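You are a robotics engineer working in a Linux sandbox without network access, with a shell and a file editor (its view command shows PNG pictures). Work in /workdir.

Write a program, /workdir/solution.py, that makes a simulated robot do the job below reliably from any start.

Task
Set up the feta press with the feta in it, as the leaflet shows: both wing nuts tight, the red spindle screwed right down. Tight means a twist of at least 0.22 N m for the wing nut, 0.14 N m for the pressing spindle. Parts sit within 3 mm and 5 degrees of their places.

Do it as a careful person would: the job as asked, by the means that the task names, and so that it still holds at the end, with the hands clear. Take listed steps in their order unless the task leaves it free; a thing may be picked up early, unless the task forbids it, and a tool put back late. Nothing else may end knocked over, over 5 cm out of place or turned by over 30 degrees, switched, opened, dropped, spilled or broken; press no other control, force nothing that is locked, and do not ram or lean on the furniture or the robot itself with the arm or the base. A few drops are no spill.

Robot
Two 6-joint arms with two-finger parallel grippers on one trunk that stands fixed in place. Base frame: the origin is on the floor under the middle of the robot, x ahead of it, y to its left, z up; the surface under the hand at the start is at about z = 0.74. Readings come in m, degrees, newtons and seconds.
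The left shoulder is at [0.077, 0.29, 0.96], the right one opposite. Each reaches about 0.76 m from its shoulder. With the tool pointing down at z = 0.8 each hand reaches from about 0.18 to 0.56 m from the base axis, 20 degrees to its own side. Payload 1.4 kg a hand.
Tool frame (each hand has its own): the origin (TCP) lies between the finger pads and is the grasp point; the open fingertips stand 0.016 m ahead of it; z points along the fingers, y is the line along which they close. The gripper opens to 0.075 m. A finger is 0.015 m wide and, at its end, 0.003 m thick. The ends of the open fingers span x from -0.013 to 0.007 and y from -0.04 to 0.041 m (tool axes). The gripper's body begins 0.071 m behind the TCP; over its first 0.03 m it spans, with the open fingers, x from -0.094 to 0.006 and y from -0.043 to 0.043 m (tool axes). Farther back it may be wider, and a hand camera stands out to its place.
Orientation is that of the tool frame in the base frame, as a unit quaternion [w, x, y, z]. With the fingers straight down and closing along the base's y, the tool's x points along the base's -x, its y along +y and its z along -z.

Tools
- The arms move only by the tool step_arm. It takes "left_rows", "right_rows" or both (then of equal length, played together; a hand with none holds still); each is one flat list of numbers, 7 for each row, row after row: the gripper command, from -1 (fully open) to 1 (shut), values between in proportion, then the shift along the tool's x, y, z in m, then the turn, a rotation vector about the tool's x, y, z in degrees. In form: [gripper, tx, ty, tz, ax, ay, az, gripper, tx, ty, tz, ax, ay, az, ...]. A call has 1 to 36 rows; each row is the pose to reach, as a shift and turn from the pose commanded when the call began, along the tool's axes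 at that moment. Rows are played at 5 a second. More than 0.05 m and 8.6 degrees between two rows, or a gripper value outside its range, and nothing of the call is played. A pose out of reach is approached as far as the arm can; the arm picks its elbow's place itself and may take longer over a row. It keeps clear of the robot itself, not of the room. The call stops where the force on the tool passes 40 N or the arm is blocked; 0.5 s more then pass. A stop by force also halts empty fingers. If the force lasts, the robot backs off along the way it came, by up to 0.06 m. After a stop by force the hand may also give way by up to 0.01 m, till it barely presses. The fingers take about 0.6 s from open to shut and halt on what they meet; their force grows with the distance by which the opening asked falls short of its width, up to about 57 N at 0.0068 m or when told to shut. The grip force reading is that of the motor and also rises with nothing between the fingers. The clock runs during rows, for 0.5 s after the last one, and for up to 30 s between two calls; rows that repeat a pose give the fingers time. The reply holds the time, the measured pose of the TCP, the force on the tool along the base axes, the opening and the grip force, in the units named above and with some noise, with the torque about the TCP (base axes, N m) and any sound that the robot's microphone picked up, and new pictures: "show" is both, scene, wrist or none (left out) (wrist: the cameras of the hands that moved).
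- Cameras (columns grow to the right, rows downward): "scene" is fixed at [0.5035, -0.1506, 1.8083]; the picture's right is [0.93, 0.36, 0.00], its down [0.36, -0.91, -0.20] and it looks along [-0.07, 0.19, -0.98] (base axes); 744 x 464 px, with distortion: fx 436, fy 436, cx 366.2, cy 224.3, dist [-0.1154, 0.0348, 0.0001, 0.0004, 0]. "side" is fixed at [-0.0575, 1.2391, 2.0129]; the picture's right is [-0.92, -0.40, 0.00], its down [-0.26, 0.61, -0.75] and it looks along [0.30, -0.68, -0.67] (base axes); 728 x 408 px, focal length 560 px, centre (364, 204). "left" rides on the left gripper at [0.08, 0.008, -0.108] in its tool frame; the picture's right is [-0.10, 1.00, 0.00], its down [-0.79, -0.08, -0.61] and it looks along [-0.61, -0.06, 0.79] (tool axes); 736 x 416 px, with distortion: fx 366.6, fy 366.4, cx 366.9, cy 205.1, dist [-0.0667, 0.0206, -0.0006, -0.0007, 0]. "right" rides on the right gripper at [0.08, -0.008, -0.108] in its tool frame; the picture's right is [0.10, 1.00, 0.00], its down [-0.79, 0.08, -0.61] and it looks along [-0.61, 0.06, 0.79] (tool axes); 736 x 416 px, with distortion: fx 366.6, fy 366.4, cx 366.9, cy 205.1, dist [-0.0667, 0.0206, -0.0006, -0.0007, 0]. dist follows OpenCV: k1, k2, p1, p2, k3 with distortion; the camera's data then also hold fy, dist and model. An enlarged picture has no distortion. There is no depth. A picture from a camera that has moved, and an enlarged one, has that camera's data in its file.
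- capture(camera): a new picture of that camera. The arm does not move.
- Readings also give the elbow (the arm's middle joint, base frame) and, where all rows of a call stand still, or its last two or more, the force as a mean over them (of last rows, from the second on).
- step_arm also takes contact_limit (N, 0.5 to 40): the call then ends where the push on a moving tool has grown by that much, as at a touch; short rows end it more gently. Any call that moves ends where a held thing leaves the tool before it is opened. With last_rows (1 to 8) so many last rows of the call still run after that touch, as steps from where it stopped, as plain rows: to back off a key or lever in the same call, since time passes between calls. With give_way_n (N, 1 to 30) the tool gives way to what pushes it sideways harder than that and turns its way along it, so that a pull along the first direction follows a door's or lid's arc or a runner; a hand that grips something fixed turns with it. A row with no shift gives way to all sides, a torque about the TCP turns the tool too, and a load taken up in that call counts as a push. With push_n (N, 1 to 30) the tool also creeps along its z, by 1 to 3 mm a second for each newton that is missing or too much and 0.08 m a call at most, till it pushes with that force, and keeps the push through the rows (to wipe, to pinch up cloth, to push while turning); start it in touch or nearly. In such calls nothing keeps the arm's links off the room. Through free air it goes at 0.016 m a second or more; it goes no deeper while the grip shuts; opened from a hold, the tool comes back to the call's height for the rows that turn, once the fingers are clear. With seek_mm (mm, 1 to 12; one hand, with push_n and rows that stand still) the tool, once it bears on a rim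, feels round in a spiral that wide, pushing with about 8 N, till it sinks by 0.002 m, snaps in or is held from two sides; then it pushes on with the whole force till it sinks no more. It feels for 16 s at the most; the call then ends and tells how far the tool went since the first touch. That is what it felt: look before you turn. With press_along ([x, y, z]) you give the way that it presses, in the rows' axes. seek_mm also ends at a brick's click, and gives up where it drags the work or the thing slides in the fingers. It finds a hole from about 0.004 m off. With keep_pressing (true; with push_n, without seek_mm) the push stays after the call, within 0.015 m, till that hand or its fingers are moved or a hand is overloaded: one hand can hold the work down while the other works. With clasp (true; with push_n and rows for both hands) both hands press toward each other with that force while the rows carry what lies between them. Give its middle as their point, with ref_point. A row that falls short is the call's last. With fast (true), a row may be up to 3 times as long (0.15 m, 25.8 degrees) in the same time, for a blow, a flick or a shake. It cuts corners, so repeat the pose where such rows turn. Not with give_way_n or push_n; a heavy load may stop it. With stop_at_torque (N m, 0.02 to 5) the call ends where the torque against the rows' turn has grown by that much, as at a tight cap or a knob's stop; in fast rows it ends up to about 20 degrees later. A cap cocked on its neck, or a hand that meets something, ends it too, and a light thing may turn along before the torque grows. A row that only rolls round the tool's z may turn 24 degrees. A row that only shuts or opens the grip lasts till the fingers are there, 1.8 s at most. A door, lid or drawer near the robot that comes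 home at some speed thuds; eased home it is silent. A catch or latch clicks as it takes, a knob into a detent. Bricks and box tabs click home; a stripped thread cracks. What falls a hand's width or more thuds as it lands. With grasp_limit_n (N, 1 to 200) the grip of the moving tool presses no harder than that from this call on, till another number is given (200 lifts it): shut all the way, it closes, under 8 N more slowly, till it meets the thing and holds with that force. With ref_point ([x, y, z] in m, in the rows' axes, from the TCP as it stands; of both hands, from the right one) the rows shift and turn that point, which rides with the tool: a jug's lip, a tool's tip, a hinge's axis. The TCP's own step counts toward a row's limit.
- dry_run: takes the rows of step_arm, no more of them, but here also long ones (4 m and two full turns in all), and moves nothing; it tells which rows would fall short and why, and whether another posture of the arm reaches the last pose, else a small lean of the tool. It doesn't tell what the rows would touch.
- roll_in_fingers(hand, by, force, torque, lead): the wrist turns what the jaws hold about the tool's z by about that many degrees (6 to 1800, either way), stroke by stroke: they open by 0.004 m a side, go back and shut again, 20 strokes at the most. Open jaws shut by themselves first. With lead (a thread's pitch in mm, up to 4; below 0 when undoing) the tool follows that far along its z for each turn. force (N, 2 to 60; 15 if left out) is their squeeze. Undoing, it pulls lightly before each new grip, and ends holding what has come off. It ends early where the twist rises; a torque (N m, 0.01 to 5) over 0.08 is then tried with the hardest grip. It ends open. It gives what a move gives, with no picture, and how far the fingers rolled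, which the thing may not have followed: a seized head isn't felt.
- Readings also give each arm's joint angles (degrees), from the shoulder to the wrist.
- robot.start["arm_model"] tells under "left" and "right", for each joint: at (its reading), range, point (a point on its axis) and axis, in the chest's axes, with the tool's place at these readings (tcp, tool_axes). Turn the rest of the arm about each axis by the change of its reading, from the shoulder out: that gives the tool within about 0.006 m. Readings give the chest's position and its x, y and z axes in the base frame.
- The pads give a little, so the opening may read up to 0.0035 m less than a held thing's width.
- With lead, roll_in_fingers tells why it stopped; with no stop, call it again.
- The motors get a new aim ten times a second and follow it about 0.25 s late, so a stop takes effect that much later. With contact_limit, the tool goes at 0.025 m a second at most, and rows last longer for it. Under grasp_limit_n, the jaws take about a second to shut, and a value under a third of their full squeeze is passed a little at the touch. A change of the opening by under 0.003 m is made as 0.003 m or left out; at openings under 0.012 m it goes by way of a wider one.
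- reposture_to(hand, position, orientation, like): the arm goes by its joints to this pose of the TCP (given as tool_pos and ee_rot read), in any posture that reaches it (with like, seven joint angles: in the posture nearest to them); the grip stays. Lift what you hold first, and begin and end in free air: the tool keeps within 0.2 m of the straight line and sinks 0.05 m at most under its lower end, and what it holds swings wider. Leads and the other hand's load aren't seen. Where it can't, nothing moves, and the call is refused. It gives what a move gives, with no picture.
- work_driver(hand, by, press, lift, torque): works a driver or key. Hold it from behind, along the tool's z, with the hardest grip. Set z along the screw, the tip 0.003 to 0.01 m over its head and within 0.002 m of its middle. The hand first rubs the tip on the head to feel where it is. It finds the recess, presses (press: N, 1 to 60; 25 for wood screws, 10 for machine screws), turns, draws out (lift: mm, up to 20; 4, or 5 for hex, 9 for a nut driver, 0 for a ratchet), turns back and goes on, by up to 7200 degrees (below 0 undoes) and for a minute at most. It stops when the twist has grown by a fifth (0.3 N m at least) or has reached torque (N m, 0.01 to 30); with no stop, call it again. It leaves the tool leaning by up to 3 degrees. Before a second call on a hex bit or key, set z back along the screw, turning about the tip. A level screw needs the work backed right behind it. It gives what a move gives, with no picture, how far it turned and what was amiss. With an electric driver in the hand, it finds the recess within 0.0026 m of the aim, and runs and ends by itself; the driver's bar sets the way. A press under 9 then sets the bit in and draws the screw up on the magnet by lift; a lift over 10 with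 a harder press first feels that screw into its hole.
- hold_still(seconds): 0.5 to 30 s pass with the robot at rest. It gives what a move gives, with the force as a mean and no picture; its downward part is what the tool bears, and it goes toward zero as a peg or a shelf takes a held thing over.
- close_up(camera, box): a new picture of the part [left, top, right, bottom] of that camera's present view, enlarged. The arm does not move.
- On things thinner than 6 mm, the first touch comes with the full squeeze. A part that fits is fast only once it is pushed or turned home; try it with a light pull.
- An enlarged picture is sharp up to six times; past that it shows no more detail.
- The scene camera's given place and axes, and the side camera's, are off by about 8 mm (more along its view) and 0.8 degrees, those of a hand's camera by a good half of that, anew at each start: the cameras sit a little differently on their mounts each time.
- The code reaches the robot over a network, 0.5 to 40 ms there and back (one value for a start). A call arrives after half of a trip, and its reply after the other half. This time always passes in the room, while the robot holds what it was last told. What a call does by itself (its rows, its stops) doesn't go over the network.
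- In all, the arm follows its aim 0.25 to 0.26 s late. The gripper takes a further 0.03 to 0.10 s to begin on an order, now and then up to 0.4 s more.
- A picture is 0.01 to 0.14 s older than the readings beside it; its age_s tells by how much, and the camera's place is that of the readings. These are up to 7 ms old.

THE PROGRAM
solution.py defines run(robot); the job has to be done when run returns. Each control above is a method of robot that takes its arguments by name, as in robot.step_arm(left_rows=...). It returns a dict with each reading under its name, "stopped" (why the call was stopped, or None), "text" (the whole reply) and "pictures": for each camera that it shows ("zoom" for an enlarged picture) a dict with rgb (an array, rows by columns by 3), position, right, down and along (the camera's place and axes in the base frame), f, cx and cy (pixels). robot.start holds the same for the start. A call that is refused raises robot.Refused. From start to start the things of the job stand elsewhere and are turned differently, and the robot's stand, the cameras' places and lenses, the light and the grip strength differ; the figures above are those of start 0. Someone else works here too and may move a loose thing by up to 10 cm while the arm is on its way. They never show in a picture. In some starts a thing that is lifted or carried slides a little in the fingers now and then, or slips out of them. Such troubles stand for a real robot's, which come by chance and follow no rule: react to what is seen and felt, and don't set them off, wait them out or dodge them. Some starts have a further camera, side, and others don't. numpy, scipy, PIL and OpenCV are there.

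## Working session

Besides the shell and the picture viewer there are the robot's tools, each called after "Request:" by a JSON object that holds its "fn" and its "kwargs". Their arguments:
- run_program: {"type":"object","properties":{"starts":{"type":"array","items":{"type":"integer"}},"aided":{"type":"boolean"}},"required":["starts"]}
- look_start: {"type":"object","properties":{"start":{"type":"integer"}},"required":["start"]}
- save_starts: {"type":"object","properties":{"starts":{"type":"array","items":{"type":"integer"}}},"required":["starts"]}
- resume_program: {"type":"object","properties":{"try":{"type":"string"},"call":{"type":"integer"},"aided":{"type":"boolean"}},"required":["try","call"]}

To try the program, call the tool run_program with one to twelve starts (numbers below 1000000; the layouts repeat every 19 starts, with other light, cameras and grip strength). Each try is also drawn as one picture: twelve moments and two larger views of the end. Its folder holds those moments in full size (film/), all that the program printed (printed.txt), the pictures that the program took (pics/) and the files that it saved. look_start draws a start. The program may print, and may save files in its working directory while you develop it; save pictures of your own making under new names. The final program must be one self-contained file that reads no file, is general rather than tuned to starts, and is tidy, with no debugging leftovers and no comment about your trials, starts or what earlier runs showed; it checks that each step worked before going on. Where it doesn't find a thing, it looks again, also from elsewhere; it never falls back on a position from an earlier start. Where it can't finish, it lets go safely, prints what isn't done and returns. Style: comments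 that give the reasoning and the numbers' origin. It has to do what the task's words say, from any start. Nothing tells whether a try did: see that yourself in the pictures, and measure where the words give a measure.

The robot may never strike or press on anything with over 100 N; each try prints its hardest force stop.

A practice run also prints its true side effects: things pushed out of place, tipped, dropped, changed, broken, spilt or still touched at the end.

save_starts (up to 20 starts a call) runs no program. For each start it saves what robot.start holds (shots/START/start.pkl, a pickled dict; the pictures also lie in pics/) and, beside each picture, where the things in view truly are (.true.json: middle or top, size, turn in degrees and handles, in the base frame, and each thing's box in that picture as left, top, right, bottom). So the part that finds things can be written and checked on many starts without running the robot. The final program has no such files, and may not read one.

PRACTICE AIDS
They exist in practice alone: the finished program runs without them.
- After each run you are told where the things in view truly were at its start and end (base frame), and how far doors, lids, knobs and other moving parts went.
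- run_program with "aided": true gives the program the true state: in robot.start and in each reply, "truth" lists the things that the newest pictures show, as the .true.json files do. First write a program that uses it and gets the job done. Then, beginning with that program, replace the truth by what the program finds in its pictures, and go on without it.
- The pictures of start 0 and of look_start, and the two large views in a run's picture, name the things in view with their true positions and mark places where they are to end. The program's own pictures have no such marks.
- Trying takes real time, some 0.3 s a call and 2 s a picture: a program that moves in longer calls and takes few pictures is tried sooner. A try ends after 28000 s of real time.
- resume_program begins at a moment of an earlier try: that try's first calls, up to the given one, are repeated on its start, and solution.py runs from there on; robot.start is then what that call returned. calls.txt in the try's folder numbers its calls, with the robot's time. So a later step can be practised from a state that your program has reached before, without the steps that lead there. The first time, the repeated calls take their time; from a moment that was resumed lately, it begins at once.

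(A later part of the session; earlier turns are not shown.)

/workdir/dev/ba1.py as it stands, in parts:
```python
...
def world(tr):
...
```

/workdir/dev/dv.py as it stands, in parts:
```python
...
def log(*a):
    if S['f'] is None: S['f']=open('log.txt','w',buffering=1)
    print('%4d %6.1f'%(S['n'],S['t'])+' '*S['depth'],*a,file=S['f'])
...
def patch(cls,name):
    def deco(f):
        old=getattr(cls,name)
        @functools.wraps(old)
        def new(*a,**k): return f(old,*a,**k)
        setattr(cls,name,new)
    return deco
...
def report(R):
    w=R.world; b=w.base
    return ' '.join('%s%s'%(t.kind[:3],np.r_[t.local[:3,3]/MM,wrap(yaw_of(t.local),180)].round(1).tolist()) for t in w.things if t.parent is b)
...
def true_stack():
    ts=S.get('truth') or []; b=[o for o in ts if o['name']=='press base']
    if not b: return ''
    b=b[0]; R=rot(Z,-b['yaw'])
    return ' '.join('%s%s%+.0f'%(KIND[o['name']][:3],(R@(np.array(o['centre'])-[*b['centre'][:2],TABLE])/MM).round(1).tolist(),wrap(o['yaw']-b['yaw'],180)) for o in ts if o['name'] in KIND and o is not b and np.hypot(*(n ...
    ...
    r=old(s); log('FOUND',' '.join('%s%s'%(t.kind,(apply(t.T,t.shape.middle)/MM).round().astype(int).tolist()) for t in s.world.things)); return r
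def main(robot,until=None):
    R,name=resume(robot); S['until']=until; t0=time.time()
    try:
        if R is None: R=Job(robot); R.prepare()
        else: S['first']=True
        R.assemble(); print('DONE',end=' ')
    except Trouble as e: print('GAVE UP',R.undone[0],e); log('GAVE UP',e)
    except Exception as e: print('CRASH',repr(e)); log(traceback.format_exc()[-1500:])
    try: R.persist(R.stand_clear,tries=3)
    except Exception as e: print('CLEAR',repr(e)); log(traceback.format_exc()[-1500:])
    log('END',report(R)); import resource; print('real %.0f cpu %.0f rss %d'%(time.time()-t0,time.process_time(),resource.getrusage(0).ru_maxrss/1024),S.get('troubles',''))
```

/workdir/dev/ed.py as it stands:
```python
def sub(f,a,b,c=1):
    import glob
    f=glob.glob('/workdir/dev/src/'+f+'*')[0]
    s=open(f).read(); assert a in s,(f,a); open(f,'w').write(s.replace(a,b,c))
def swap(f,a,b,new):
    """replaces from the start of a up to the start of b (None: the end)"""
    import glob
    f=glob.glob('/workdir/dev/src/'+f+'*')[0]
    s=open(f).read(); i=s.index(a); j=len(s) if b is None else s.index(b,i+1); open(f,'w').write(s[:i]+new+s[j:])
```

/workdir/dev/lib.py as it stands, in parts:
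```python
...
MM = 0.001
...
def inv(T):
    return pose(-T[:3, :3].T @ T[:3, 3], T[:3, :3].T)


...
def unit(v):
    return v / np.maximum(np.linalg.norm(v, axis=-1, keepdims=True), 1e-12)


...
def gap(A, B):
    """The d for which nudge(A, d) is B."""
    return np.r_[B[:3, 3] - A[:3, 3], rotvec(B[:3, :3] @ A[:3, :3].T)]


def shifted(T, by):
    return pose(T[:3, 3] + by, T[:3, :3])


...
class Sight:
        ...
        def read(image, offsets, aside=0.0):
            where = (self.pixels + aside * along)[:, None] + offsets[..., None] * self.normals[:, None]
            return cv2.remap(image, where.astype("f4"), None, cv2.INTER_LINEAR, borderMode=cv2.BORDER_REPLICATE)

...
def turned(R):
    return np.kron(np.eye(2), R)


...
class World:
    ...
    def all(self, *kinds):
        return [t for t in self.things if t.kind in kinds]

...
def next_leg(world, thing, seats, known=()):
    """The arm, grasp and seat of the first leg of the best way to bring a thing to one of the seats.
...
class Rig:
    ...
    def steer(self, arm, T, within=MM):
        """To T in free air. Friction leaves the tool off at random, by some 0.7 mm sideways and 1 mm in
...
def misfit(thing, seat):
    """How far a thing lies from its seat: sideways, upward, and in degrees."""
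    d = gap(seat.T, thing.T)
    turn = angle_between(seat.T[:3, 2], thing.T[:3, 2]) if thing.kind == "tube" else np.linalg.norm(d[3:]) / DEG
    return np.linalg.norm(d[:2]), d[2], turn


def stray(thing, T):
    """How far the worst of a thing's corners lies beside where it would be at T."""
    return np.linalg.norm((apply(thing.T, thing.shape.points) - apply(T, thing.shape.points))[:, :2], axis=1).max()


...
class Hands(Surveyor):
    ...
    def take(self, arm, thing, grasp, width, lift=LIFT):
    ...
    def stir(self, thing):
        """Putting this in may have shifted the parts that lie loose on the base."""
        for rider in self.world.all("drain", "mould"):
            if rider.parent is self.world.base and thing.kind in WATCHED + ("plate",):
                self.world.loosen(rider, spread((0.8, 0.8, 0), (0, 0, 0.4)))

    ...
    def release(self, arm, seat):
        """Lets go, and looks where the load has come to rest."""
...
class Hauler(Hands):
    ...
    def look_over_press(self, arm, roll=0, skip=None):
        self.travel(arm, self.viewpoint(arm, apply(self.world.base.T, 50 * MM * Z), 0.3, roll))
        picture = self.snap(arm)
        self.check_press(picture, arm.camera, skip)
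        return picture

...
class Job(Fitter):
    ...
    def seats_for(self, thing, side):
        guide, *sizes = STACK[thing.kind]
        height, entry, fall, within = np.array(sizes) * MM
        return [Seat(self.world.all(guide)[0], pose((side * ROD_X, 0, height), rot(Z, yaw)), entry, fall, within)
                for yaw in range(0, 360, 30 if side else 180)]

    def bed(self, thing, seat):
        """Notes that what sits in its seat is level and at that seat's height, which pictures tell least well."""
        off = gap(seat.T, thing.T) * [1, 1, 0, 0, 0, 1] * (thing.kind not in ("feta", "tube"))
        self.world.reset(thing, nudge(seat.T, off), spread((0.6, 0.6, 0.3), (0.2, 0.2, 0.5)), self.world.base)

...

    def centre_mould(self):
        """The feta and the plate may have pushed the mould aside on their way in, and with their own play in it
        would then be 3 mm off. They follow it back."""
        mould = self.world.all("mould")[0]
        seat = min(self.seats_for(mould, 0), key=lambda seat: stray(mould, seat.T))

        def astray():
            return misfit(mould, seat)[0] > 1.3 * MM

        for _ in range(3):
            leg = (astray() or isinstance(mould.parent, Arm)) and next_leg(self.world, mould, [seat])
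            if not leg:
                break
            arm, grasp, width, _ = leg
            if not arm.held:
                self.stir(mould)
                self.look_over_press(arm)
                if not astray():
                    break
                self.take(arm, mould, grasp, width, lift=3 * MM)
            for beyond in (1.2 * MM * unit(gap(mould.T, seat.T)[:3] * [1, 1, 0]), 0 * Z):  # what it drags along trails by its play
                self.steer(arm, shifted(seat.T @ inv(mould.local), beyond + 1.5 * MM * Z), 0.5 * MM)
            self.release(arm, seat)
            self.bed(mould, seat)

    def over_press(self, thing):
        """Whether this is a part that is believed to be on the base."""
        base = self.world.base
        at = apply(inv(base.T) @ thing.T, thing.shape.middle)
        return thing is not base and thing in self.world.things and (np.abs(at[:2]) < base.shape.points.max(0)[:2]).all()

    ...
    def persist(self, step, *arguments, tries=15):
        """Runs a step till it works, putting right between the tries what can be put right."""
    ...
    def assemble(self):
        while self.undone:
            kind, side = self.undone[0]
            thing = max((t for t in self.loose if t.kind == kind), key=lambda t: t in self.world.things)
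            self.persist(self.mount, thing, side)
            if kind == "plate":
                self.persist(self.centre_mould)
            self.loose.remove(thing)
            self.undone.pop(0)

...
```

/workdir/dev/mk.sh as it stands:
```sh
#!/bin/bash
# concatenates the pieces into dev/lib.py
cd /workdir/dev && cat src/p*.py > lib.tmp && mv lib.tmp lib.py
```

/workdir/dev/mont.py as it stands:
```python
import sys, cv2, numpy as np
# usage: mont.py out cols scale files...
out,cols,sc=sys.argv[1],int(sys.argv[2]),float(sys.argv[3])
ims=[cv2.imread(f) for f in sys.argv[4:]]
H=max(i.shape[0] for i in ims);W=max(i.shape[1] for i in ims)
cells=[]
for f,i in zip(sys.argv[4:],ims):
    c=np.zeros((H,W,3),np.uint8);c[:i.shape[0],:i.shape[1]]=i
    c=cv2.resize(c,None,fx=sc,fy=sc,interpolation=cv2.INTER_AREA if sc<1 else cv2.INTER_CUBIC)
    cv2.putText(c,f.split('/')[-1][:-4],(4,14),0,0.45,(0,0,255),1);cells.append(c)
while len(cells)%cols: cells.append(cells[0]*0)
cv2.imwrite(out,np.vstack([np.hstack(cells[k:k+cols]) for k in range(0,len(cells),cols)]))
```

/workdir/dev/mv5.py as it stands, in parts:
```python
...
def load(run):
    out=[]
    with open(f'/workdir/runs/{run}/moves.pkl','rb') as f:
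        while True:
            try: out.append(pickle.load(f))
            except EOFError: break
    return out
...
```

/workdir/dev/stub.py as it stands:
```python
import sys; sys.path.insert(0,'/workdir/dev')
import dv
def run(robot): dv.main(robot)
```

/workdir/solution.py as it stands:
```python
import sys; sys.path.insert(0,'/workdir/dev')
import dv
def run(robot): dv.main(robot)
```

```bash
cd /workdir; dev/lg 041_start140 560 777 175 | grep "see mould\|### \|push_n\|stop_at\|CHECK\|seek\|!!" | sed -e "s/'press_along': \[[^]]*\]//" -e 's/True \[[^]]*\]//' | cut -c1-150 | head -100
```

```text
 560 791.0 see mould left f366  d [-0.1 0.5 0.1 0.3 0. 0.]
 564 800.6 step l 32 {'stop_at_torque': 0.33} p [472.5 183.8 888.8] q [-19 33 83 64 0 114] w15.5 g50 F [-0.7, 0.6, 0.0] M [0.02, -0.07, 0.06] 
 564 800.6 ### stroke roll -61..114 lean 1 z 21.5 False
 567 805.5 see mould left f366  d [-0.1 0.3 0.1 0.1 0. 0.1]
 574 817.7 step l 31 {'stop_at_torque': 0.33} p [472.7 184.7 887.4] q [-19 34 81 65 -1 109] w15.5 g50 F [0.9, -1.4, 3.2] M [-0.07, -0.13, 0.06] 
 574 817.7 ### stroke roll -60..109 lean 0 z 20.4 False
 577 822.8 see mould left f366  d [0.1 0. -0.1 -0. -0. 0.]
 581 832.4 step l 32 {'stop_at_torque': 0.33} p [472.1 184.2 887.5] q [-19 34 82 65 -1 112] w15.3 g50 F [0.9, -0.4, 1.8] M [0.0, -0.02, 0.03] 
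 581 832.4 ### stroke roll -63..112 lean 0 z 21.3 False
 584 837.5 see mould left f366  d [0. 0.3 -0. 0.1 -0. 0.]
 588 847.0 step l 32 {'stop_at_torque': 0.33} p [472.8 184.3 886.5] q [-19 34 82 65 0 112] w15.1 g50 F [2.1, 0.0, 0.1] M [0.01, 0.11, 0.01] 
 588 847.0 ### stroke roll -63..112 lean 1 z 20.7 False
 591 852.1 see mould left f366  d [-0.1 0.2 0.1 0.1 -0. 0.]
 595 861.8 step l 32 {'stop_at_torque': 0.33} p [473.2 184.4 887.] q [-20 34 82 64 -1 109] w15.0 g50 F [2.3, -1.9, 1.4] M [0.01, 0.29, 0.03] 
 595 861.8 ### stroke roll -66..109 lean 1 z 21.9 False
 598 867.1 see mould left f366  d [0. 0.1 -0.1 -0. -0. -0.]
 602 877.1 step l 33 {'stop_at_torque': 0.33} p [473.3 183.9 886.] q [-19 34 82 65 -1 111] w15.0 g50 F [1.5, 0.2, 0.5] M [-0.09, -0.08, 0.0] 
 602 877.1 ### stroke roll -69..111 lean 0 z 21.1 False
 605 882.2 see mould left f366  d [-0.1 0.2 0.1 0.1 0. 0.]
 612 895.0 step l 33 {'stop_at_torque': 0.33} p [471.5 183.4 885.4] q [-19 33 84 64 -1 114] w15.0 g50 F [0.1, -0.6, 0.0] M [0.08, -0.11, -0.03] 
 612 895.0 ### stroke roll -67..114 lean 0 z 21.6 False
 615 900.0 see mould left f366  d [-0.1 0.2 0.1 0.1 0. 0.]
 619 906.2 step l 32 {'stop_at_torque': 0.33} p [475.6 182.7 885.6] q [-14 53 50 78 -1 -7] w15.0 g50 F [2.1, -0.5, 0.8] M [-0.01, 0.07, -0.12] STOP st
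 619 906.2 ### stroke roll -65..-7 lean 0 z 21.6 True
 622 908.9 see mould left f366  d [-0. 0.3 0. -0. 0. -0.]
 627 914.2 step l 24 {'stop_at_torque': 0.33} p [474. 183.8 887.7] q [-14 52 51 78 -1 -2] w15.0 g50 F [1.5, 0.6, 0.0] M [-0.05, 0.02, -0.16] STOP stop
 627 914.2 ### stroke roll -16..-2 lean 0 z 23.1 True
 631 916.2 CHECKPOINT nut-1 after call 631
 655 949.6 see mould left f366  d [-0. 0.4 -0.3 0.1 -0. 0.1]
 661 953.9 see mould left f366  d [-0.1 0.4 -0.2 0.1 -0. 0.1]
 665 956.9 see mould left f366  d [-0.2 0.5 0. 0.1 -0. 0.1]
 667 965.1 step l 35 {'push_n': 3, } p [295.7 187.8 894.1] q [-41 7 121 57 14 69] w40.8 g47 F [-1
 667 965.1 ### stroke roll -94..69 lean 16 z 23.6 False
 668 965.1 see mould left f366  d [-0. 0.4 -0.1 -0.1 -0. -0.1]
 673 971.3 see mould left f366  [0.79 1.00 n286] d [-1. -1.3 -0.2 -0. 0.1 -0.1]
 678 974.8 see mould left f366  d [0.1 0.7 0.1 -0.3 0. -0.]
 684 984.6 step l 20 {'stop_at_torque': 0.33, 'push_n': 3, } p [298.3 190.7 890.9] q [-31 -2 12
 684 984.6 ### stroke roll 5..112 lean 1 z 19.8 False
 687 989.2 see mould left f366  d [-0.1 0.5 0.1 0.1 -0. 0.1]
 691 999.2 step l 32 {'stop_at_torque': 0.33, 'push_n': 3, } p [297.5 189.9 890.] q [-31 -2 128 
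 691 999.2 ### stroke roll -55..114 lean 0 z 21.0 False
 694 1004.3 see mould left f366  d [-0.1 0.4 0.1 -0. -0. 0.]
 698 1014.1 step l 32 {'stop_at_torque': 0.33, 'push_n': 3, } p [296.3 189.3 888.6] q [-31 -2 1
 698 1014.1 ### stroke roll -55..113 lean 1 z 20.7 False
 701 1019.0 see mould left f366  d [-0. 0.4 0. 0. -0.1 -0.]
 706 1029.5 step l 32 {'stop_at_torque': 0.33} p [297.7 189.9 888.3] q [-31 -2 128 55 0 115] w15.5 g50 F [1.0, -0.3, 1.7] M [-0.01, 0.02, 0.09] 
 706 1029.5 ### stroke roll -54..115 lean 1 z 20.4 False
 709 1034.4 see mould left f366  d [-0. 0.4 -0. -0. -0. 0.]
 714 1044.8 step l 31 {'stop_at_torque': 0.33} p [296.9 189.6 887.8] q [-31 -2 128 55 0 109] w15.5 g50 F [0.5, -1.2, -0.4] M [-0.14, -0.13, 0.0] 
 714 1044.8 ### stroke roll -54..109 lean 1 z 20.2 False
 717 1049.8 see mould left f366  d [-0. 0.4 0. 0. -0. 0.2]
 721 1059.6 step l 32 {'stop_at_torque': 0.33} p [297.5 190.2 887.4] q [-31 -2 128 54 -1 113] w15.0 g50 F [-1.2, -1.1, 1.2] M [0.0, -0.17, 0.03] 
 721 1059.6 ### stroke roll -56..113 lean 1 z 20.2 False
 724 1064.5 see mould left f366  d [-0.1 0.3 0.1 0. -0. 0.]
 728 1074.4 step l 32 {'stop_at_torque': 0.33} p [297.7 190.1 886.7] q [-31 -1 128 54 0 109] w15.3 g50 F [0.1, -0.6, -0.3] M [0.01, -0.04, 0.02] 
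 728 1074.4 ### stroke roll -60..109 lean 1 z 20.5 False
 731 1079.3 see mould left f366  d [0. 0.3 -0.1 0.1 -0. 0.1]
 736 1090.2 step l 33 {'stop_at_torque': 0.33} p [296.6 189.7 886.2] q [-31 -3 129 54 -1 115] w15.3 g50 F [0.0, 0.8, -0.3] M [-0.04, -0.13, -0.01] 
 736 1090.2 ### stroke roll -60..115 lean 1 z 20.3 False
 739 1095.1 see mould left f366  d [-0. 0.3 0. -0. -0. 0.]
 743 1104.8 step l 32 {'stop_at_torque': 0.33} p [296.1 190. 885.8] q [-31 -3 129 54 -1 115] w15.1 g50 F [0.9, -0.8, 0.0] M [0.08, 0.09, -0.02] 
 743 1104.8 ### stroke roll -54..115 lean 1 z 20.2 False
 746 1109.7 see mould left f366  d [-0. 0.3 -0. 0. -0. 0.]
 751 1120.5 step l 32 {'stop_at_torque': 0.33} p [296.9 189.9 884.9] q [-31 -2 129 53 0 111] w15.1 g50 F [0.6, -0.1, 1.1] M [-0.1, -0.12, 0.05] 
 751 1120.5 ### stroke roll -57..111 lean 1 z 20.5 False
 754 1125.3 see mould left f366  d [-0. 0.2 -0. 0. -0. 0.1]
 758 1135.6 step l 33 {'stop_at_torque': 0.33} p [296.5 188.7 884.5] q [-31 -2 129 54 -1 115] w15.0 g50 F [0.5, -0.2, 0.1] M [-0.1, -0.11, 0.0] 
 758 1135.6 ### stroke roll -60..115 lean 0 z 20.7 False
 761 1140.7 see mould left f366  d [-0. 0.3 0. -0. -0. 0.]
 765 1148.1 step l 32 {'stop_at_torque': 0.33} p [297.3 188.3 883.8] q [-27 12 114 55 -1 24] w15.0 g50 F [0.6, 0.6, 1.8] M [-0.11, 0.35, 0.01] STOP st
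 765 1148.1 ### stroke roll -58..24 lean 1 z 19.7 True
 768 1150.5 see mould left f366  d [-0. 0.3 0.1 -0. 0. 0.1]
 773 1155.7 step l 18 {'stop_at_torque': 0.33} p [297.5 188.9 886.] q [-27 11 115 55 -1 29] w15.0 g50 F [-0.5, 2.1, 0.2] M [-0.25, 0.01, -0.16] STOP s
 773 1155.7 ### stroke roll 17..29 lean 0 z 20.9 True
 776 1157.8 see mould left f366  d [-0.4 0.6 0.1 0.2 0.1 0.1]
 777 1157.8 CHECKPOINT spindle after call 777
```

```bash
cd /workdir; dev/lg 041_start140 400 560 200 | grep "see mould\|### \|push_n\|CHECK\|seek\|!!\|TRU\|STOP\|leg " | sed -e "s/'press_along': \[[^]]*\]//" -e 's/True \[[^]]*\]//' -e 's/ q \[[^]]*\]//' | cut -c1-140 | head -70
```

```text
 400 565.1 leg bar left grasp [-0.2 0.1 18.8] z [-0.01, -0.0, -1.0] y [-0.0, 1.0, -0.0] direct cpu 0.1
 402 569.1 see mould left f366  d [0.1 -0.1 0. -0. -0. 0.1]
 404 571.2 see mould left f366  d [-0. -0. 0. 0. 0. -0.1]
 409 575.5 see mould left f366  d [-0.1 -0.2 0.7 0.1 0.1 0.1]
 414 579.6 see mould left f366  d [-0.1 -0.1 0.5 0.1 0.1 0.]
 415 582.0 step l 2 {'contact_limit': 4} p [383. 186.2 878.3] w31.5 g50 F [0.2, 0.5, -0.9] M [-0.02, -0.02, 0.0] STOP stopped in row 1 (left
 416 583.0 step l 2 {'contact_limit': 8} p [382.9 186.2 878.5] w31.5 g50 F [-1.4, 0.3, -0.5] M [0.01, -0.06, 0.01] STOP stopped in row 1 (le
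 418 583.9 see mould left f366  d [0. -0. 0. 0. 0. -0.]
 421 586.4 see mould left f366  d [-0.1 -0.1 0.3 0. 0.1 0.1]
 425 591.0 see mould left f366  d [-0.1 0.2 -0.4 -0.1 -0.1 -0.1]
 425 591.0 TRU tra[0.0, 0.0, 33.0]+0 dra[0.0, 0.0, 42.0]+0 mou[1.0, 0.0, 61.0]+0 fet[2.0, 0.1, 54.0]+1 pla[2.0, 0.1, 89.0]+0 bar[1.0, 1.0, 1
 425 591.0 CHECKPOINT nut1 after call 425
 425 591.0 leg nut right grasp [0. 10.4 22.5] z [0.0, -0.87, -0.5] y [-1.0, -0.0, -0.0] via [438.5 18.7 755.5] cpu 4.1
 429 606.6 !! take the nut lies otherwise than planned
 429 606.6 !! start_thread the nut lies otherwise than planned
 429 606.6 leg nut left grasp [3.4 10.5 21.1] z [-0.29, -0.88, -0.38] y [0.95, -0.31, 0.0] via [449.6 -10.1 755.5] cpu 4.7
 440 636.7 step l 2 {'contact_limit': 5} p [443.8 -76.6 771.8] w54.4 g0 F [0.0, 0.8, 1.5] M [-0.01, 0.0, -0.01] STOP stopped in row 2 (left 
 443 639.5 step l 2 {'contact_limit': 3} p [445.9 -76.2 771.6] w54.4 g0 F [-0.8, 0.3, 1.9] M [-0.06, 0.02, 0.02] STOP stopped in row 2 (left
 444 640.5 step l 2 {'contact_limit': 3} p [446.2 -76.1 771.8] w54.4 g0 F [-1.0, 0.5, -0.2] M [0.0, -0.01, -0.02] STOP stopped in row 2 (lef
 448 643.1 leg nut left grasp [3.7 10.9 21.] z [-0.28, -0.87, -0.41] y [0.95, -0.3, -0.0] via [449.6 -10.1 755.5] cpu 3.5
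 457 657.7 leg nut left grasp [1.4 0. 18.9] z [-0.13, 0.0, -0.99] y [-0.0, -1.0, -0.0] direct cpu 0.3
 478 677.5 leg nut left grasp [1. -0.1 18.8] z [-0.13, -0.0, -0.99] y [-0.0, -1.0, 0.0] direct cpu 0.3
 480 682.9 see mould left f366  d [-0.4 0. 0.1 0. 0.1 0.1]
 495 693.6 step l 2 {'contact_limit': 4} p [471.7 183. 890.5] w15.8 g44 F [-3.0, 0.1, -2.7] M [-0.01, -0.16, 0.02] STOP stopped in row 1 (le
 496 694.6 step l 2 {'contact_limit': 4} p [471.8 183.2 890.7] w15.8 g44 F [-1.4, -0.4, 0.8] M [-0.06, -0.11, 0.0] STOP stopped in row 1 (le
 511 704.9 step l 2 {'contact_limit': 4} p [471.9 183.2 890.5] w15.8 g44 F [-2.0, 0.6, -1.2] M [0.04, 0.01, 0.0] STOP stopped in row 1 (left
 512 705.8 step l 2 {'contact_limit': 4} p [471.9 183.2 890.5] w15.8 g44 F [-2.3, 0.0, -0.6] M [0.05, -0.07, 0.0] STOP stopped in row 1 (lef
 513 705.8 see mould left f366  d [-0.2 1.1 0.2 0. -0.1 -0.2]
 515 712.7 step l 29 {'push_n': 3, } p [473.2 185. 889.1] w15.8 g44 F [-0.1, -0.2, 3.4] M [-0.17, 
 515 712.7 ### stroke roll -47..114 lean 6 z 18.8 False
 516 712.7 see mould left f366  d [0.1 0.7 0.2 -0.2 0.1 0.]
 527 727.3 see mould left f366  d [-0.4 1. 0.2 0.4 0. 0.]
 536 741.7 step l 30 {'stop_at_torque': 0.33, 'push_n': 3, } p [472.7 185.1 888.7] w15.5 g50 F [-
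 536 741.7 ### stroke roll -50..114 lean 1 z 19.9 False
 539 746.8 see mould left f366  d [-0.2 0.8 0.2 0.3 0. 0.]
 543 756.2 step l 31 {'stop_at_torque': 0.33, 'push_n': 3, } p [472.6 184.5 888.4] w15.3 g49 F [
 543 756.2 ### stroke roll -60..109 lean 1 z 20.3 False
 546 761.3 see mould left f366  d [0.1 0.3 -0.2 0. -0. -0.1]
 550 770.9 step l 32 {'stop_at_torque': 0.33, 'push_n': 3, } p [473.2 185. 889.1] w15.1 g50 F [0
 550 770.9 ### stroke roll -66..109 lean 1 z 21.4 False
 553 776.0 see mould left f366  d [0.1 0.2 -0.2 0. -0. -0.1]
 557 786.1 ### stroke roll -69..111 lean 1 z 20.9 False
 560 791.0 see mould left f366  d [-0.1 0.5 0.1 0.3 0. 0.]
```

```bash
cd /workdir; dev/lg 041_start140 479 516 200 | grep -v "route\|steer miss" | sed -e "s/'press_along': \[[^]]*\]//" -e 's/True//' | cut -c1-150 | head -70; python3 dev/mont.py /tmp/m.png 2 1 runs/041_start140/pics/{480,494,513,527}_left.png
```

```text
 479 682.9 step l 20 p [412.4 180.2 917.8] q [-14 27 84 64 4 -48] w15.8 g44 F [1.43, -0.6, -0.24] M [0.01, 0.02, -0.01] 
 480 682.9 see bar left f366  [0.80 0.79 n241] [0.80 0.79 n241] d [0.1 -0.1 -0.1 -0.1 0.1 0.1]
 480 682.9 see mould left f366  [0.81 1.00 n113] d [-0.4 0. 0.1 0. 0.1 0.1]
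 480 682.9 see base left f366  [0.82 0.85 n115] d [0.2 -0.1 0.1 -0.1 -0.1 -0.1]
 480 682.9 see nut left f366  [0.76 0.90 n163] [0.77 0.90 n155] d [0.1 -0. -0.1 -0. -0.2 -0.4]
 481 682.9 see nut left f1018  [0.74 0.91 n177] d [-0.2 -0. 0.2 0.1 0.3 0.1]
 481 682.9 aim [-59. -3. 25.3 0.1 0.3 -0.6] stray 59.2 infingers [0.4 -0.1 -0.2 0.2 -0. 0.1]
 482 685.1 step l 5 p [472.4 186.2 919.3] q [-12 41 62 72 4 -46] w15.8 g44 F [-0.45, 0.11, -0.2] M [0.03, -0.04, 0.0] 
 483 685.1 see bar left f366  [0.81 1.00 n129] [0.81 1.00 n129] d [-0. -0.3 -1. -0.1 0.1 -0.1]
 483 685.1 see base left f366  [0.84 0.94 n83] d [0.2 0.3 -0. 0.2 -0.1 -0.1]
 483 685.1 see nut left f366  [0.76 0.92 n163] [0.76 0.93 n156] d [0.1 -0.1 -0.1 -0.1 -0.2 -0.1]
 484 685.1 see nut left f1017  [0.73 0.91 n176] d [-0.1 0. 0.2 0.1 0.2 0.1]
 484 685.1 aim [1.2 3.8 27.7 -0.1 0.1 0.7] stray 4.2 infingers [0.4 -0.2 -0.3 0.2 -0.1 0.1]
 484 685.1 >> line_up left 
 485 686.6 step l 2 p [470.3 183.3 899.5] q [-12 41 67 68 4 -46] w15.8 g45 F [1.8, 0.7, 0.6] M [0.0, 0.01, -0.01] 
 486 687.5 step l 2 p [470.7 181.4 897.7] q [-13 41 67 67 4 -46] w15.8 g44 F [-1.7, 0.5, -0.5] M [-0.01, 0.01, 0.01] 
 487 688.5 step l 2 p [471.7 182.7 898.5] q [-12 41 67 67 4 -46] w15.8 g44 F [0.4, -0.8, -0.4] M [0.01, -0.03, -0.04] 
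 488 689.4 step l 2 p [471.7 182.7 898.7] q [-12 41 67 67 4 -46] w15.8 g45 F [-1.0, 0.7, -1.1] M [0.01, 0.0, 0.01] 
 489 689.4 see bar left f366  [0.78 0.97 n128] [0.80 0.97 n128] d [1.4 0.4 -0.5 -0.1 0. 0.2]
 489 689.4 see nut left f366  [0.77 0.73 n177] [0.76 0.72 n174] d [0.1 0. -0.1 0. -0.2 -0.1]
 490 689.4 see nut left f1017  [0.70 0.72 n178] d [-0.1 -0. 0.1 -0. 0.2 0.]
 490 689.4 aim [-0.9 -0.5 6.9 -0. -0.3 -0.4] stray 1.1 infingers [0.5 -0.2 -0.3 0.2 -0.1 0.1]
 491 690.9 step l 2 p [472.5 182.5 900.2] q [-12 41 66 68 4 -46] w15.8 g45 F [-1.4, -0.1, -0.9] M [0.01, 0.0, 0.01] 
 492 691.8 step l 2 p [472.7 183.1 899.3] q [-12 41 66 68 4 -46] w15.8 g44 F [-2.2, 0.5, -1.0] M [0.0, -0.07, -0.02] 
 493 691.8 see bar left f366  [0.78 0.97 n126] [0.80 0.98 n127] d [-0. -0.2 -0.4 -0.1 0.1 -0.]
 493 691.8 see nut left f366  [0.77 0.73 n172] [0.77 0.75 n163] d [0.1 -0. -0.1 -0. -0.2 -0.1]
 494 691.8 see nut left f1017  [0.69 0.74 n173] d [-0.1 -0. 0.1 0. 0.2 -0.]
 494 691.8 aim [0.3 0.3 7.5 -0. 0.1 -0.3] stray 0.4 infingers [0.5 -0.2 -0.3 0.2 -0.1 0.3]
 495 693.6 step l 2 {'contact_limit': 4} p [471.7 183. 890.5] q [-12 41 68 66 4 -46] w15.8 g44 F [-3.0, 0.1, -2.7] M [-0.01, -0.16, 0.02] STOP stopped
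 496 694.6 step l 2 {'contact_limit': 4} p [471.8 183.2 890.7] q [-12 41 68 66 4 -46] w15.8 g44 F [-1.4, -0.4, 0.8] M [-0.06, -0.11, 0.0] STOP stopped
 497 694.6 see bar left f366  [0.80 1.00 n121] [0.80 1.00 n121] d [0.2 0.9 -0.1 -0. 0. 0.3]
 497 694.6 see tube left f366  [0.74 0.00 n23] d [-0.5 -0.4 -0. -0.1 0.1 -0.1]
 497 694.6 see nut left f366  [0.75 0.70 n146] [0.75 0.69 n146] d [0.2 0. -0. 0. -0.2 -0.4]
 498 694.6 see nut left f1017  [0.72 0.71 n164] d [-0.1 0. 0.1 0.1 0.1 -0.2]
 498 694.6 aim [-0.4 -1. -1.3 0.2 -0. -1.1] stray 1.5 infingers [0.4 -0.2 -0.4 0.3 -0.3 0.9]
 499 696.1 step l 2 p [471.9 183. 895.4] q [-12 41 67 67 4 -46] w15.8 g44 F [-0.3, -0.4, 0.0] M [-0.03, 0.0, -0.05] 
 499 696.1 >> line_up left 
 500 697.0 step l 2 p [471.3 184.2 899.] q [-12 41 66 68 3 -46] w15.8 g45 F [-1.7, -0.8, -0.4] M [0.0, 0.01, -0.03] 
 501 697.9 step l 2 p [472.7 184.2 901.] q [-12 41 66 68 4 -47] w15.8 g44 F [-1.4, 0.4, -0.4] M [0.02, 0.0, -0.02] 
 502 698.9 step l 2 p [472.6 183.7 899.2] q [-12 41 66 68 4 -47] w15.8 g44 F [1.4, -1.3, 0.0] M [0.03, 0.04, 0.02] 
 503 699.8 step l 2 p [472.4 183.9 899.3] q [-12 41 66 68 4 -47] w15.8 g44 F [0.6, -0.7, -0.6] M [0.0, -0.02, 0.02] 
 504 699.8 see bar left f366  [0.81 1.00 n129] [0.81 1.00 n129] d [1. 0.4 -0. -0.1 0. 0.2]
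 504 699.8 see tube left f366  [0.75 0.01 n23] d [-0.5 -0.3 0. -0.1 0.1 -0.]
 504 699.8 see nut left f366  [0.78 0.70 n148] [0.78 0.70 n148] d [-0. 0.1 -0.1 0.2 -0.3 -0.2]
 505 699.8 see nut left f1013  [0.74 0.74 n147] d [0. -0. 0.1 -0.1 -0.2 -0.3]
 505 699.8 aim [-0.6 -0.6 7.3 0.3 -0.6 -0.4] stray 1.1 infingers [0.4 -0.1 -0.4 0.5 -0.8 1.4]
 506 701.2 step l 2 p [473.4 185. 899.6] q [-11 42 65 68 3 -47] w15.8 g44 F [-1.5, 0.1, -0.1] M [0.03, -0.01, -0.02] 
 507 702.1 step l 2 p [473.1 184.9 898.1] q [-12 42 65 69 3 -47] w15.8 g45 F [1.7, -0.1, 0.9] M [0.03, 0.03, 0.0] 
 508 703.1 step l 2 p [473.2 184.2 898.7] q [-12 42 64 69 3 -47] w15.8 g45 F [-3.1, -0.2, -0.1] M [0.01, 0.03, 0.01] 
 509 703.1 see bar left f366  [0.81 0.98 n125] [0.82 0.98 n125] d [0.5 -0.7 -0.2 -0.1 0. -0.2]
 509 703.1 see tube left f366  [0.77 0.00 n22] d [-0.5 -0.2 0. -0. 0.1 -0.]
 509 703.1 see nut left f366  [0.78 0.72 n148] [0.78 0.74 n147] d [0.1 0.1 -0.1 0.1 -0.2 -0.1]
 510 703.1 see nut left f1009  [0.72 0.73 n148] d [0. -0.1 0.1 -0.1 -0.1 -0.2]
 510 703.1 aim [-0.1 0.6 6.8 0.1 -0.2 -0.] stray 0.6 infingers [0.3 -0.2 -0.4 0.7 -1.1 1.6]
 511 704.9 step l 2 {'contact_limit': 4} p [471.9 183.2 890.5] q [-12 42 66 67 3 -47] w15.8 g44 F [-2.0, 0.6, -1.2] M [0.04, 0.01, 0.0] STOP stopped i
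 512 705.8 step l 2 {'contact_limit': 4} p [471.9 183.2 890.5] q [-12 42 66 67 3 -47] w15.8 g44 F [-2.3, 0.0, -0.6] M [0.05, -0.07, 0.0] STOP stopped 
 513 705.8 see bar left f366  [0.80 1.00 n118] [0.80 1.00 n118] d [-0.3 0.5 -0. 0. 0. -0.7]
 513 705.8 see tube left f366  [0.77 0.12 n22] d [-0.5 0.9 0. 0.2 0. 0.2]
 513 705.8 see mould left f366  [0.85 1.00 n41] d [-0.2 1.1 0.2 0. -0.1 -0.2]
 513 705.8 see nut left f366  [0.76 0.68 n154] [0.75 0.68 n157] d [0.1 0. -0.2 0.2 -0.1 0.5]
 514 705.8 see nut left f1005  [0.72 0.71 n148] d [-0. -0. 0.1 -0. -0.1 -0.1]
 514 705.8 aim [-0.3 -0.9 -1.7 -0.3 -0.3 1.2] stray 1.3 infingers [0.3 -0.2 -0.2 0.6 -1.4 1.2]
 515 712.7 step l 29 {'push_n': 3, } p [473.2 185. 889.1] q [-17 37 76 71 -6 114] w15.8 g44 F [-0.1, -0.2, 3.4] M [-0.17, 
 515 712.7 ### stroke roll -47..114 lean 6 z 18.8 False
 516 712.7 see bar left f366  [0.79 0.91 n280] [0.80 0.88 n280] d [-0.3 0.5 0.4 0.3 0.1 -0.1]
 516 712.7 see base left f366  [0.78 1.00 n241] d [0.3 -0.9 -0.3 -0.2 -0.1 0.4]
 516 712.7 see mould left f366  [0.79 0.90 n203] d [0.1 0.7 0.2 -0.2 0.1 0.]
 516 712.7 see tube left f366  [0.79 1.00 n68] d [0. 0.1 -0.2 0. -0. 0.]
 516 712.7 see spindle left f366  [0.71 0.95 n178] d [0.5 1. -1.6 0.2 0.1 0.2]
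 516 712.7 see nut left f366  [0.75 0.78 n175] [0.76 0.78 n173] d [-0.1 0.1 0. -0.2 0.2 0.8][ WARN:0@0.012] global loadsave.cpp:275 findDecoder imread_('runs/041_start140/pics/480_left.png'): can't open/read file: check file path/integrity
[ WARN:0@0.012] global loadsave.cpp:275 findDecoder imread_('runs/041_start140/pics/494_left.png'): can't open/read file: check file path/integrity
[ WARN:0@0.012] global loadsave.cpp:275 findDecoder imread_('runs/041_start140/pics/513_left.png'): can't open/read file: check file path/integrity
[ WARN:0@0.012] global loadsave.cpp:275 findDecoder imread_('runs/041_start140/pics/527_left.png'): can't open/read file: check file path/integrity
Traceback (most recent call last):
  File "/workdir/dev/mont.py", line 5, in <module>
    H=max(i.shape[0] for i in ims);W=max(i.shape[1] for i in ims)
  File "/workdir/dev/mont.py", line 5, in <genexpr>
    H=max(i.shape[0] for i in ims);W=max(i.shape[1] for i in ims)
          ^^^^^^^
AttributeError: 'NoneType' object has no attribute 'shape'
```

```bash
cd /workdir/dev; export PYTHONPATH=.:$PYTHONPATH; grep -n "def look_over_press" -A12 lib.py; cat > /tmp/e.py <<'EOF'
from ed import *
swap('p90','''    def centre_mould(self):''','''    def over_press''','''    def centre_mould(self):
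        """The feta and the plate push the mould aside on their way in, and it creeps while the nuts are turned.
        With their own play in it they might then be 3 mm off. They follow it back."""
        mould = self.world.all("mould")[0]
        seat = min(self.seats_for(mould, 0), key=lambda seat: stray(mould, seat.T))
        for _ in range(3):
            leg = next_leg(self.world, mould, [seat])
            if leg is None or leg[3] is not seat:
                break
            arm, grasp, width, _ = leg
            self.stir(mould)
            self.look_over_press(arm)
            if misfit(mould, seat)[0] < 1.3 * MM:
                break
            with contextlib.suppress(Trouble):  # whatever happens, it stays where it is
                try:
                    self.take(arm, mould, grasp, width, lift=3 * MM)
                    for beyond in (1.2 * MM * unit(gap(mould.T, seat.T)[:3] * [1, 1, 0]), 0 * Z):  # what it drags along trails by its play
                        self.steer(arm, shifted(seat.T @ inv(mould.local), beyond + 1.5 * MM * Z), 0.5 * MM)
                finally:
                    if arm.held:
                        self.release(arm, seat)

''')
sub('p90','''            self.persist(self.mount, thing, side)
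            if kind == "plate":
                self.persist(self.centre_mould)
''','''            if kind == "spindle":
                self.persist(self.centre_mould)
            self.persist(self.mount, thing, side)
            if kind == "plate":
                self.persist(self.centre_mould)
''')
EOF
python3 /tmp/e.py && ./mk.sh; python3 - <<'EOF'
import glob,pickle,sys,time
import dv
from lib import *
np.set_printoptions(suppress=True,precision=2)
for r in sorted(glob.glob('/workdir/runs/041*')):
    try: R,c=pickle.load(open(f'{r}/ck_spindle.pkl','rb'))
    except Exception: continue
    w=R.world; m=w.all('mould')[0]
    seat=min(R.seats_for(m,0),key=lambda s:stray(m,s.T)); t=time.time()
    leg=next_leg(w,m,[seat])
    print(r[-3:],leg and (leg[0].hand,leg[1][:3,3]/MM,leg[1][:3,2],leg[2],leg[3] is seat),'%.0fs'%(time.time()-t))
EOF
```

```text
2038:    def look_over_press(self, arm, roll=0, skip=None):
2039-        self.travel(arm, self.viewpoint(arm, apply(self.world.base.T, 50 * MM * Z), 0.3, roll))
2040-        picture = self.snap(arm)
2041-        self.check_press(picture, arm.camera, skip)
2042-        return picture
2043-
2044-    def bring_within_reach(self):
2045-        """A press that is partly set up is dragged only if there is no other way."""
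2046-        for _ in range(4):
2047-            if stretch(*flat(self.world.base.T)) < (FULL_REACH if self.world.group(self.world.base)[1:] else FAIR_REACH):
2048-                break
2049-            self.drag()
2050-
128 ('left', array([ 2.07,  0.  , 51.73]), array([-0.26,  0.  , -0.97]), np.float64(0.066), True) 1s
132 ('right', array([ 2.07,  0.  , 51.73]), array([-0.26,  0.  , -0.97]), np.float64(0.066), True) 0s
135 ('right', array([-2.07,  0.  , 51.73]), array([ 0.26,  0.  , -0.97]), np.float64(0.066), True) 0s
137 ('left', array([-2.07,  0.  , 51.73]), array([ 0.26,  0.  , -0.97]), np.float64(0.066), True) 0s
138 ('left', array([ 2.07,  0.  , 51.73]), array([-0.26,  0.  , -0.97]), np.float64(0.066), True) 0s
140 ('left', array([-2.07,  0.  , 51.73]), array([ 0.26,  0.  , -0.97]), np.float64(0.066), True) 0s
141 ('left', array([-2.07,  0.  , 51.73]), array([ 0.26,  0.  , -0.97]), np.float64(0.066), True) 0s
143 ('left', array([ 2.07,  0.  , 51.73]), array([-0.26,  0.  , -0.97]), np.float64(0.066), True) 0s
145 ('left', array([-2.07,  0.  , 51.73]), array([ 0.26,  0.  , -0.97]), np.float64(0.066), True) 0s
```

```bash
cd /workdir/dev; export PYTHONPATH=.:$PYTHONPATH; cat > /tmp/e.py <<'EOF'
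from ed import *
sub('p90','''                    if arm.held:
                        self.release(arm, seat)
''','''                    if arm.held:
                        self.release(arm, seat)
            self.bed(mould, seat)
''')
s=open('/workdir/dev/dv.py').read()
s=s.replace("def main(robot","""@patch(Fitter,'find_in_place')
def _(old,s,arm,thing):
    old(s,arm,thing); log('TRU2',true_stack().split('tub')[0])
@patch(Hauler,'look_over_press')
def _(old,s,*a,**k):
    r=old(s,*a,**k); log('EST3',report(s).split('tub')[0]); log('TRU3',true_stack().split('tub')[0]); return r
def main(robot""")
open('/workdir/dev/dv.py','w').write(s)
EOF
python3 /tmp/e.py && ./mk.sh && python3 -c "import dv" && cp stub.py ../solution.py
```

```text
(no output)
```

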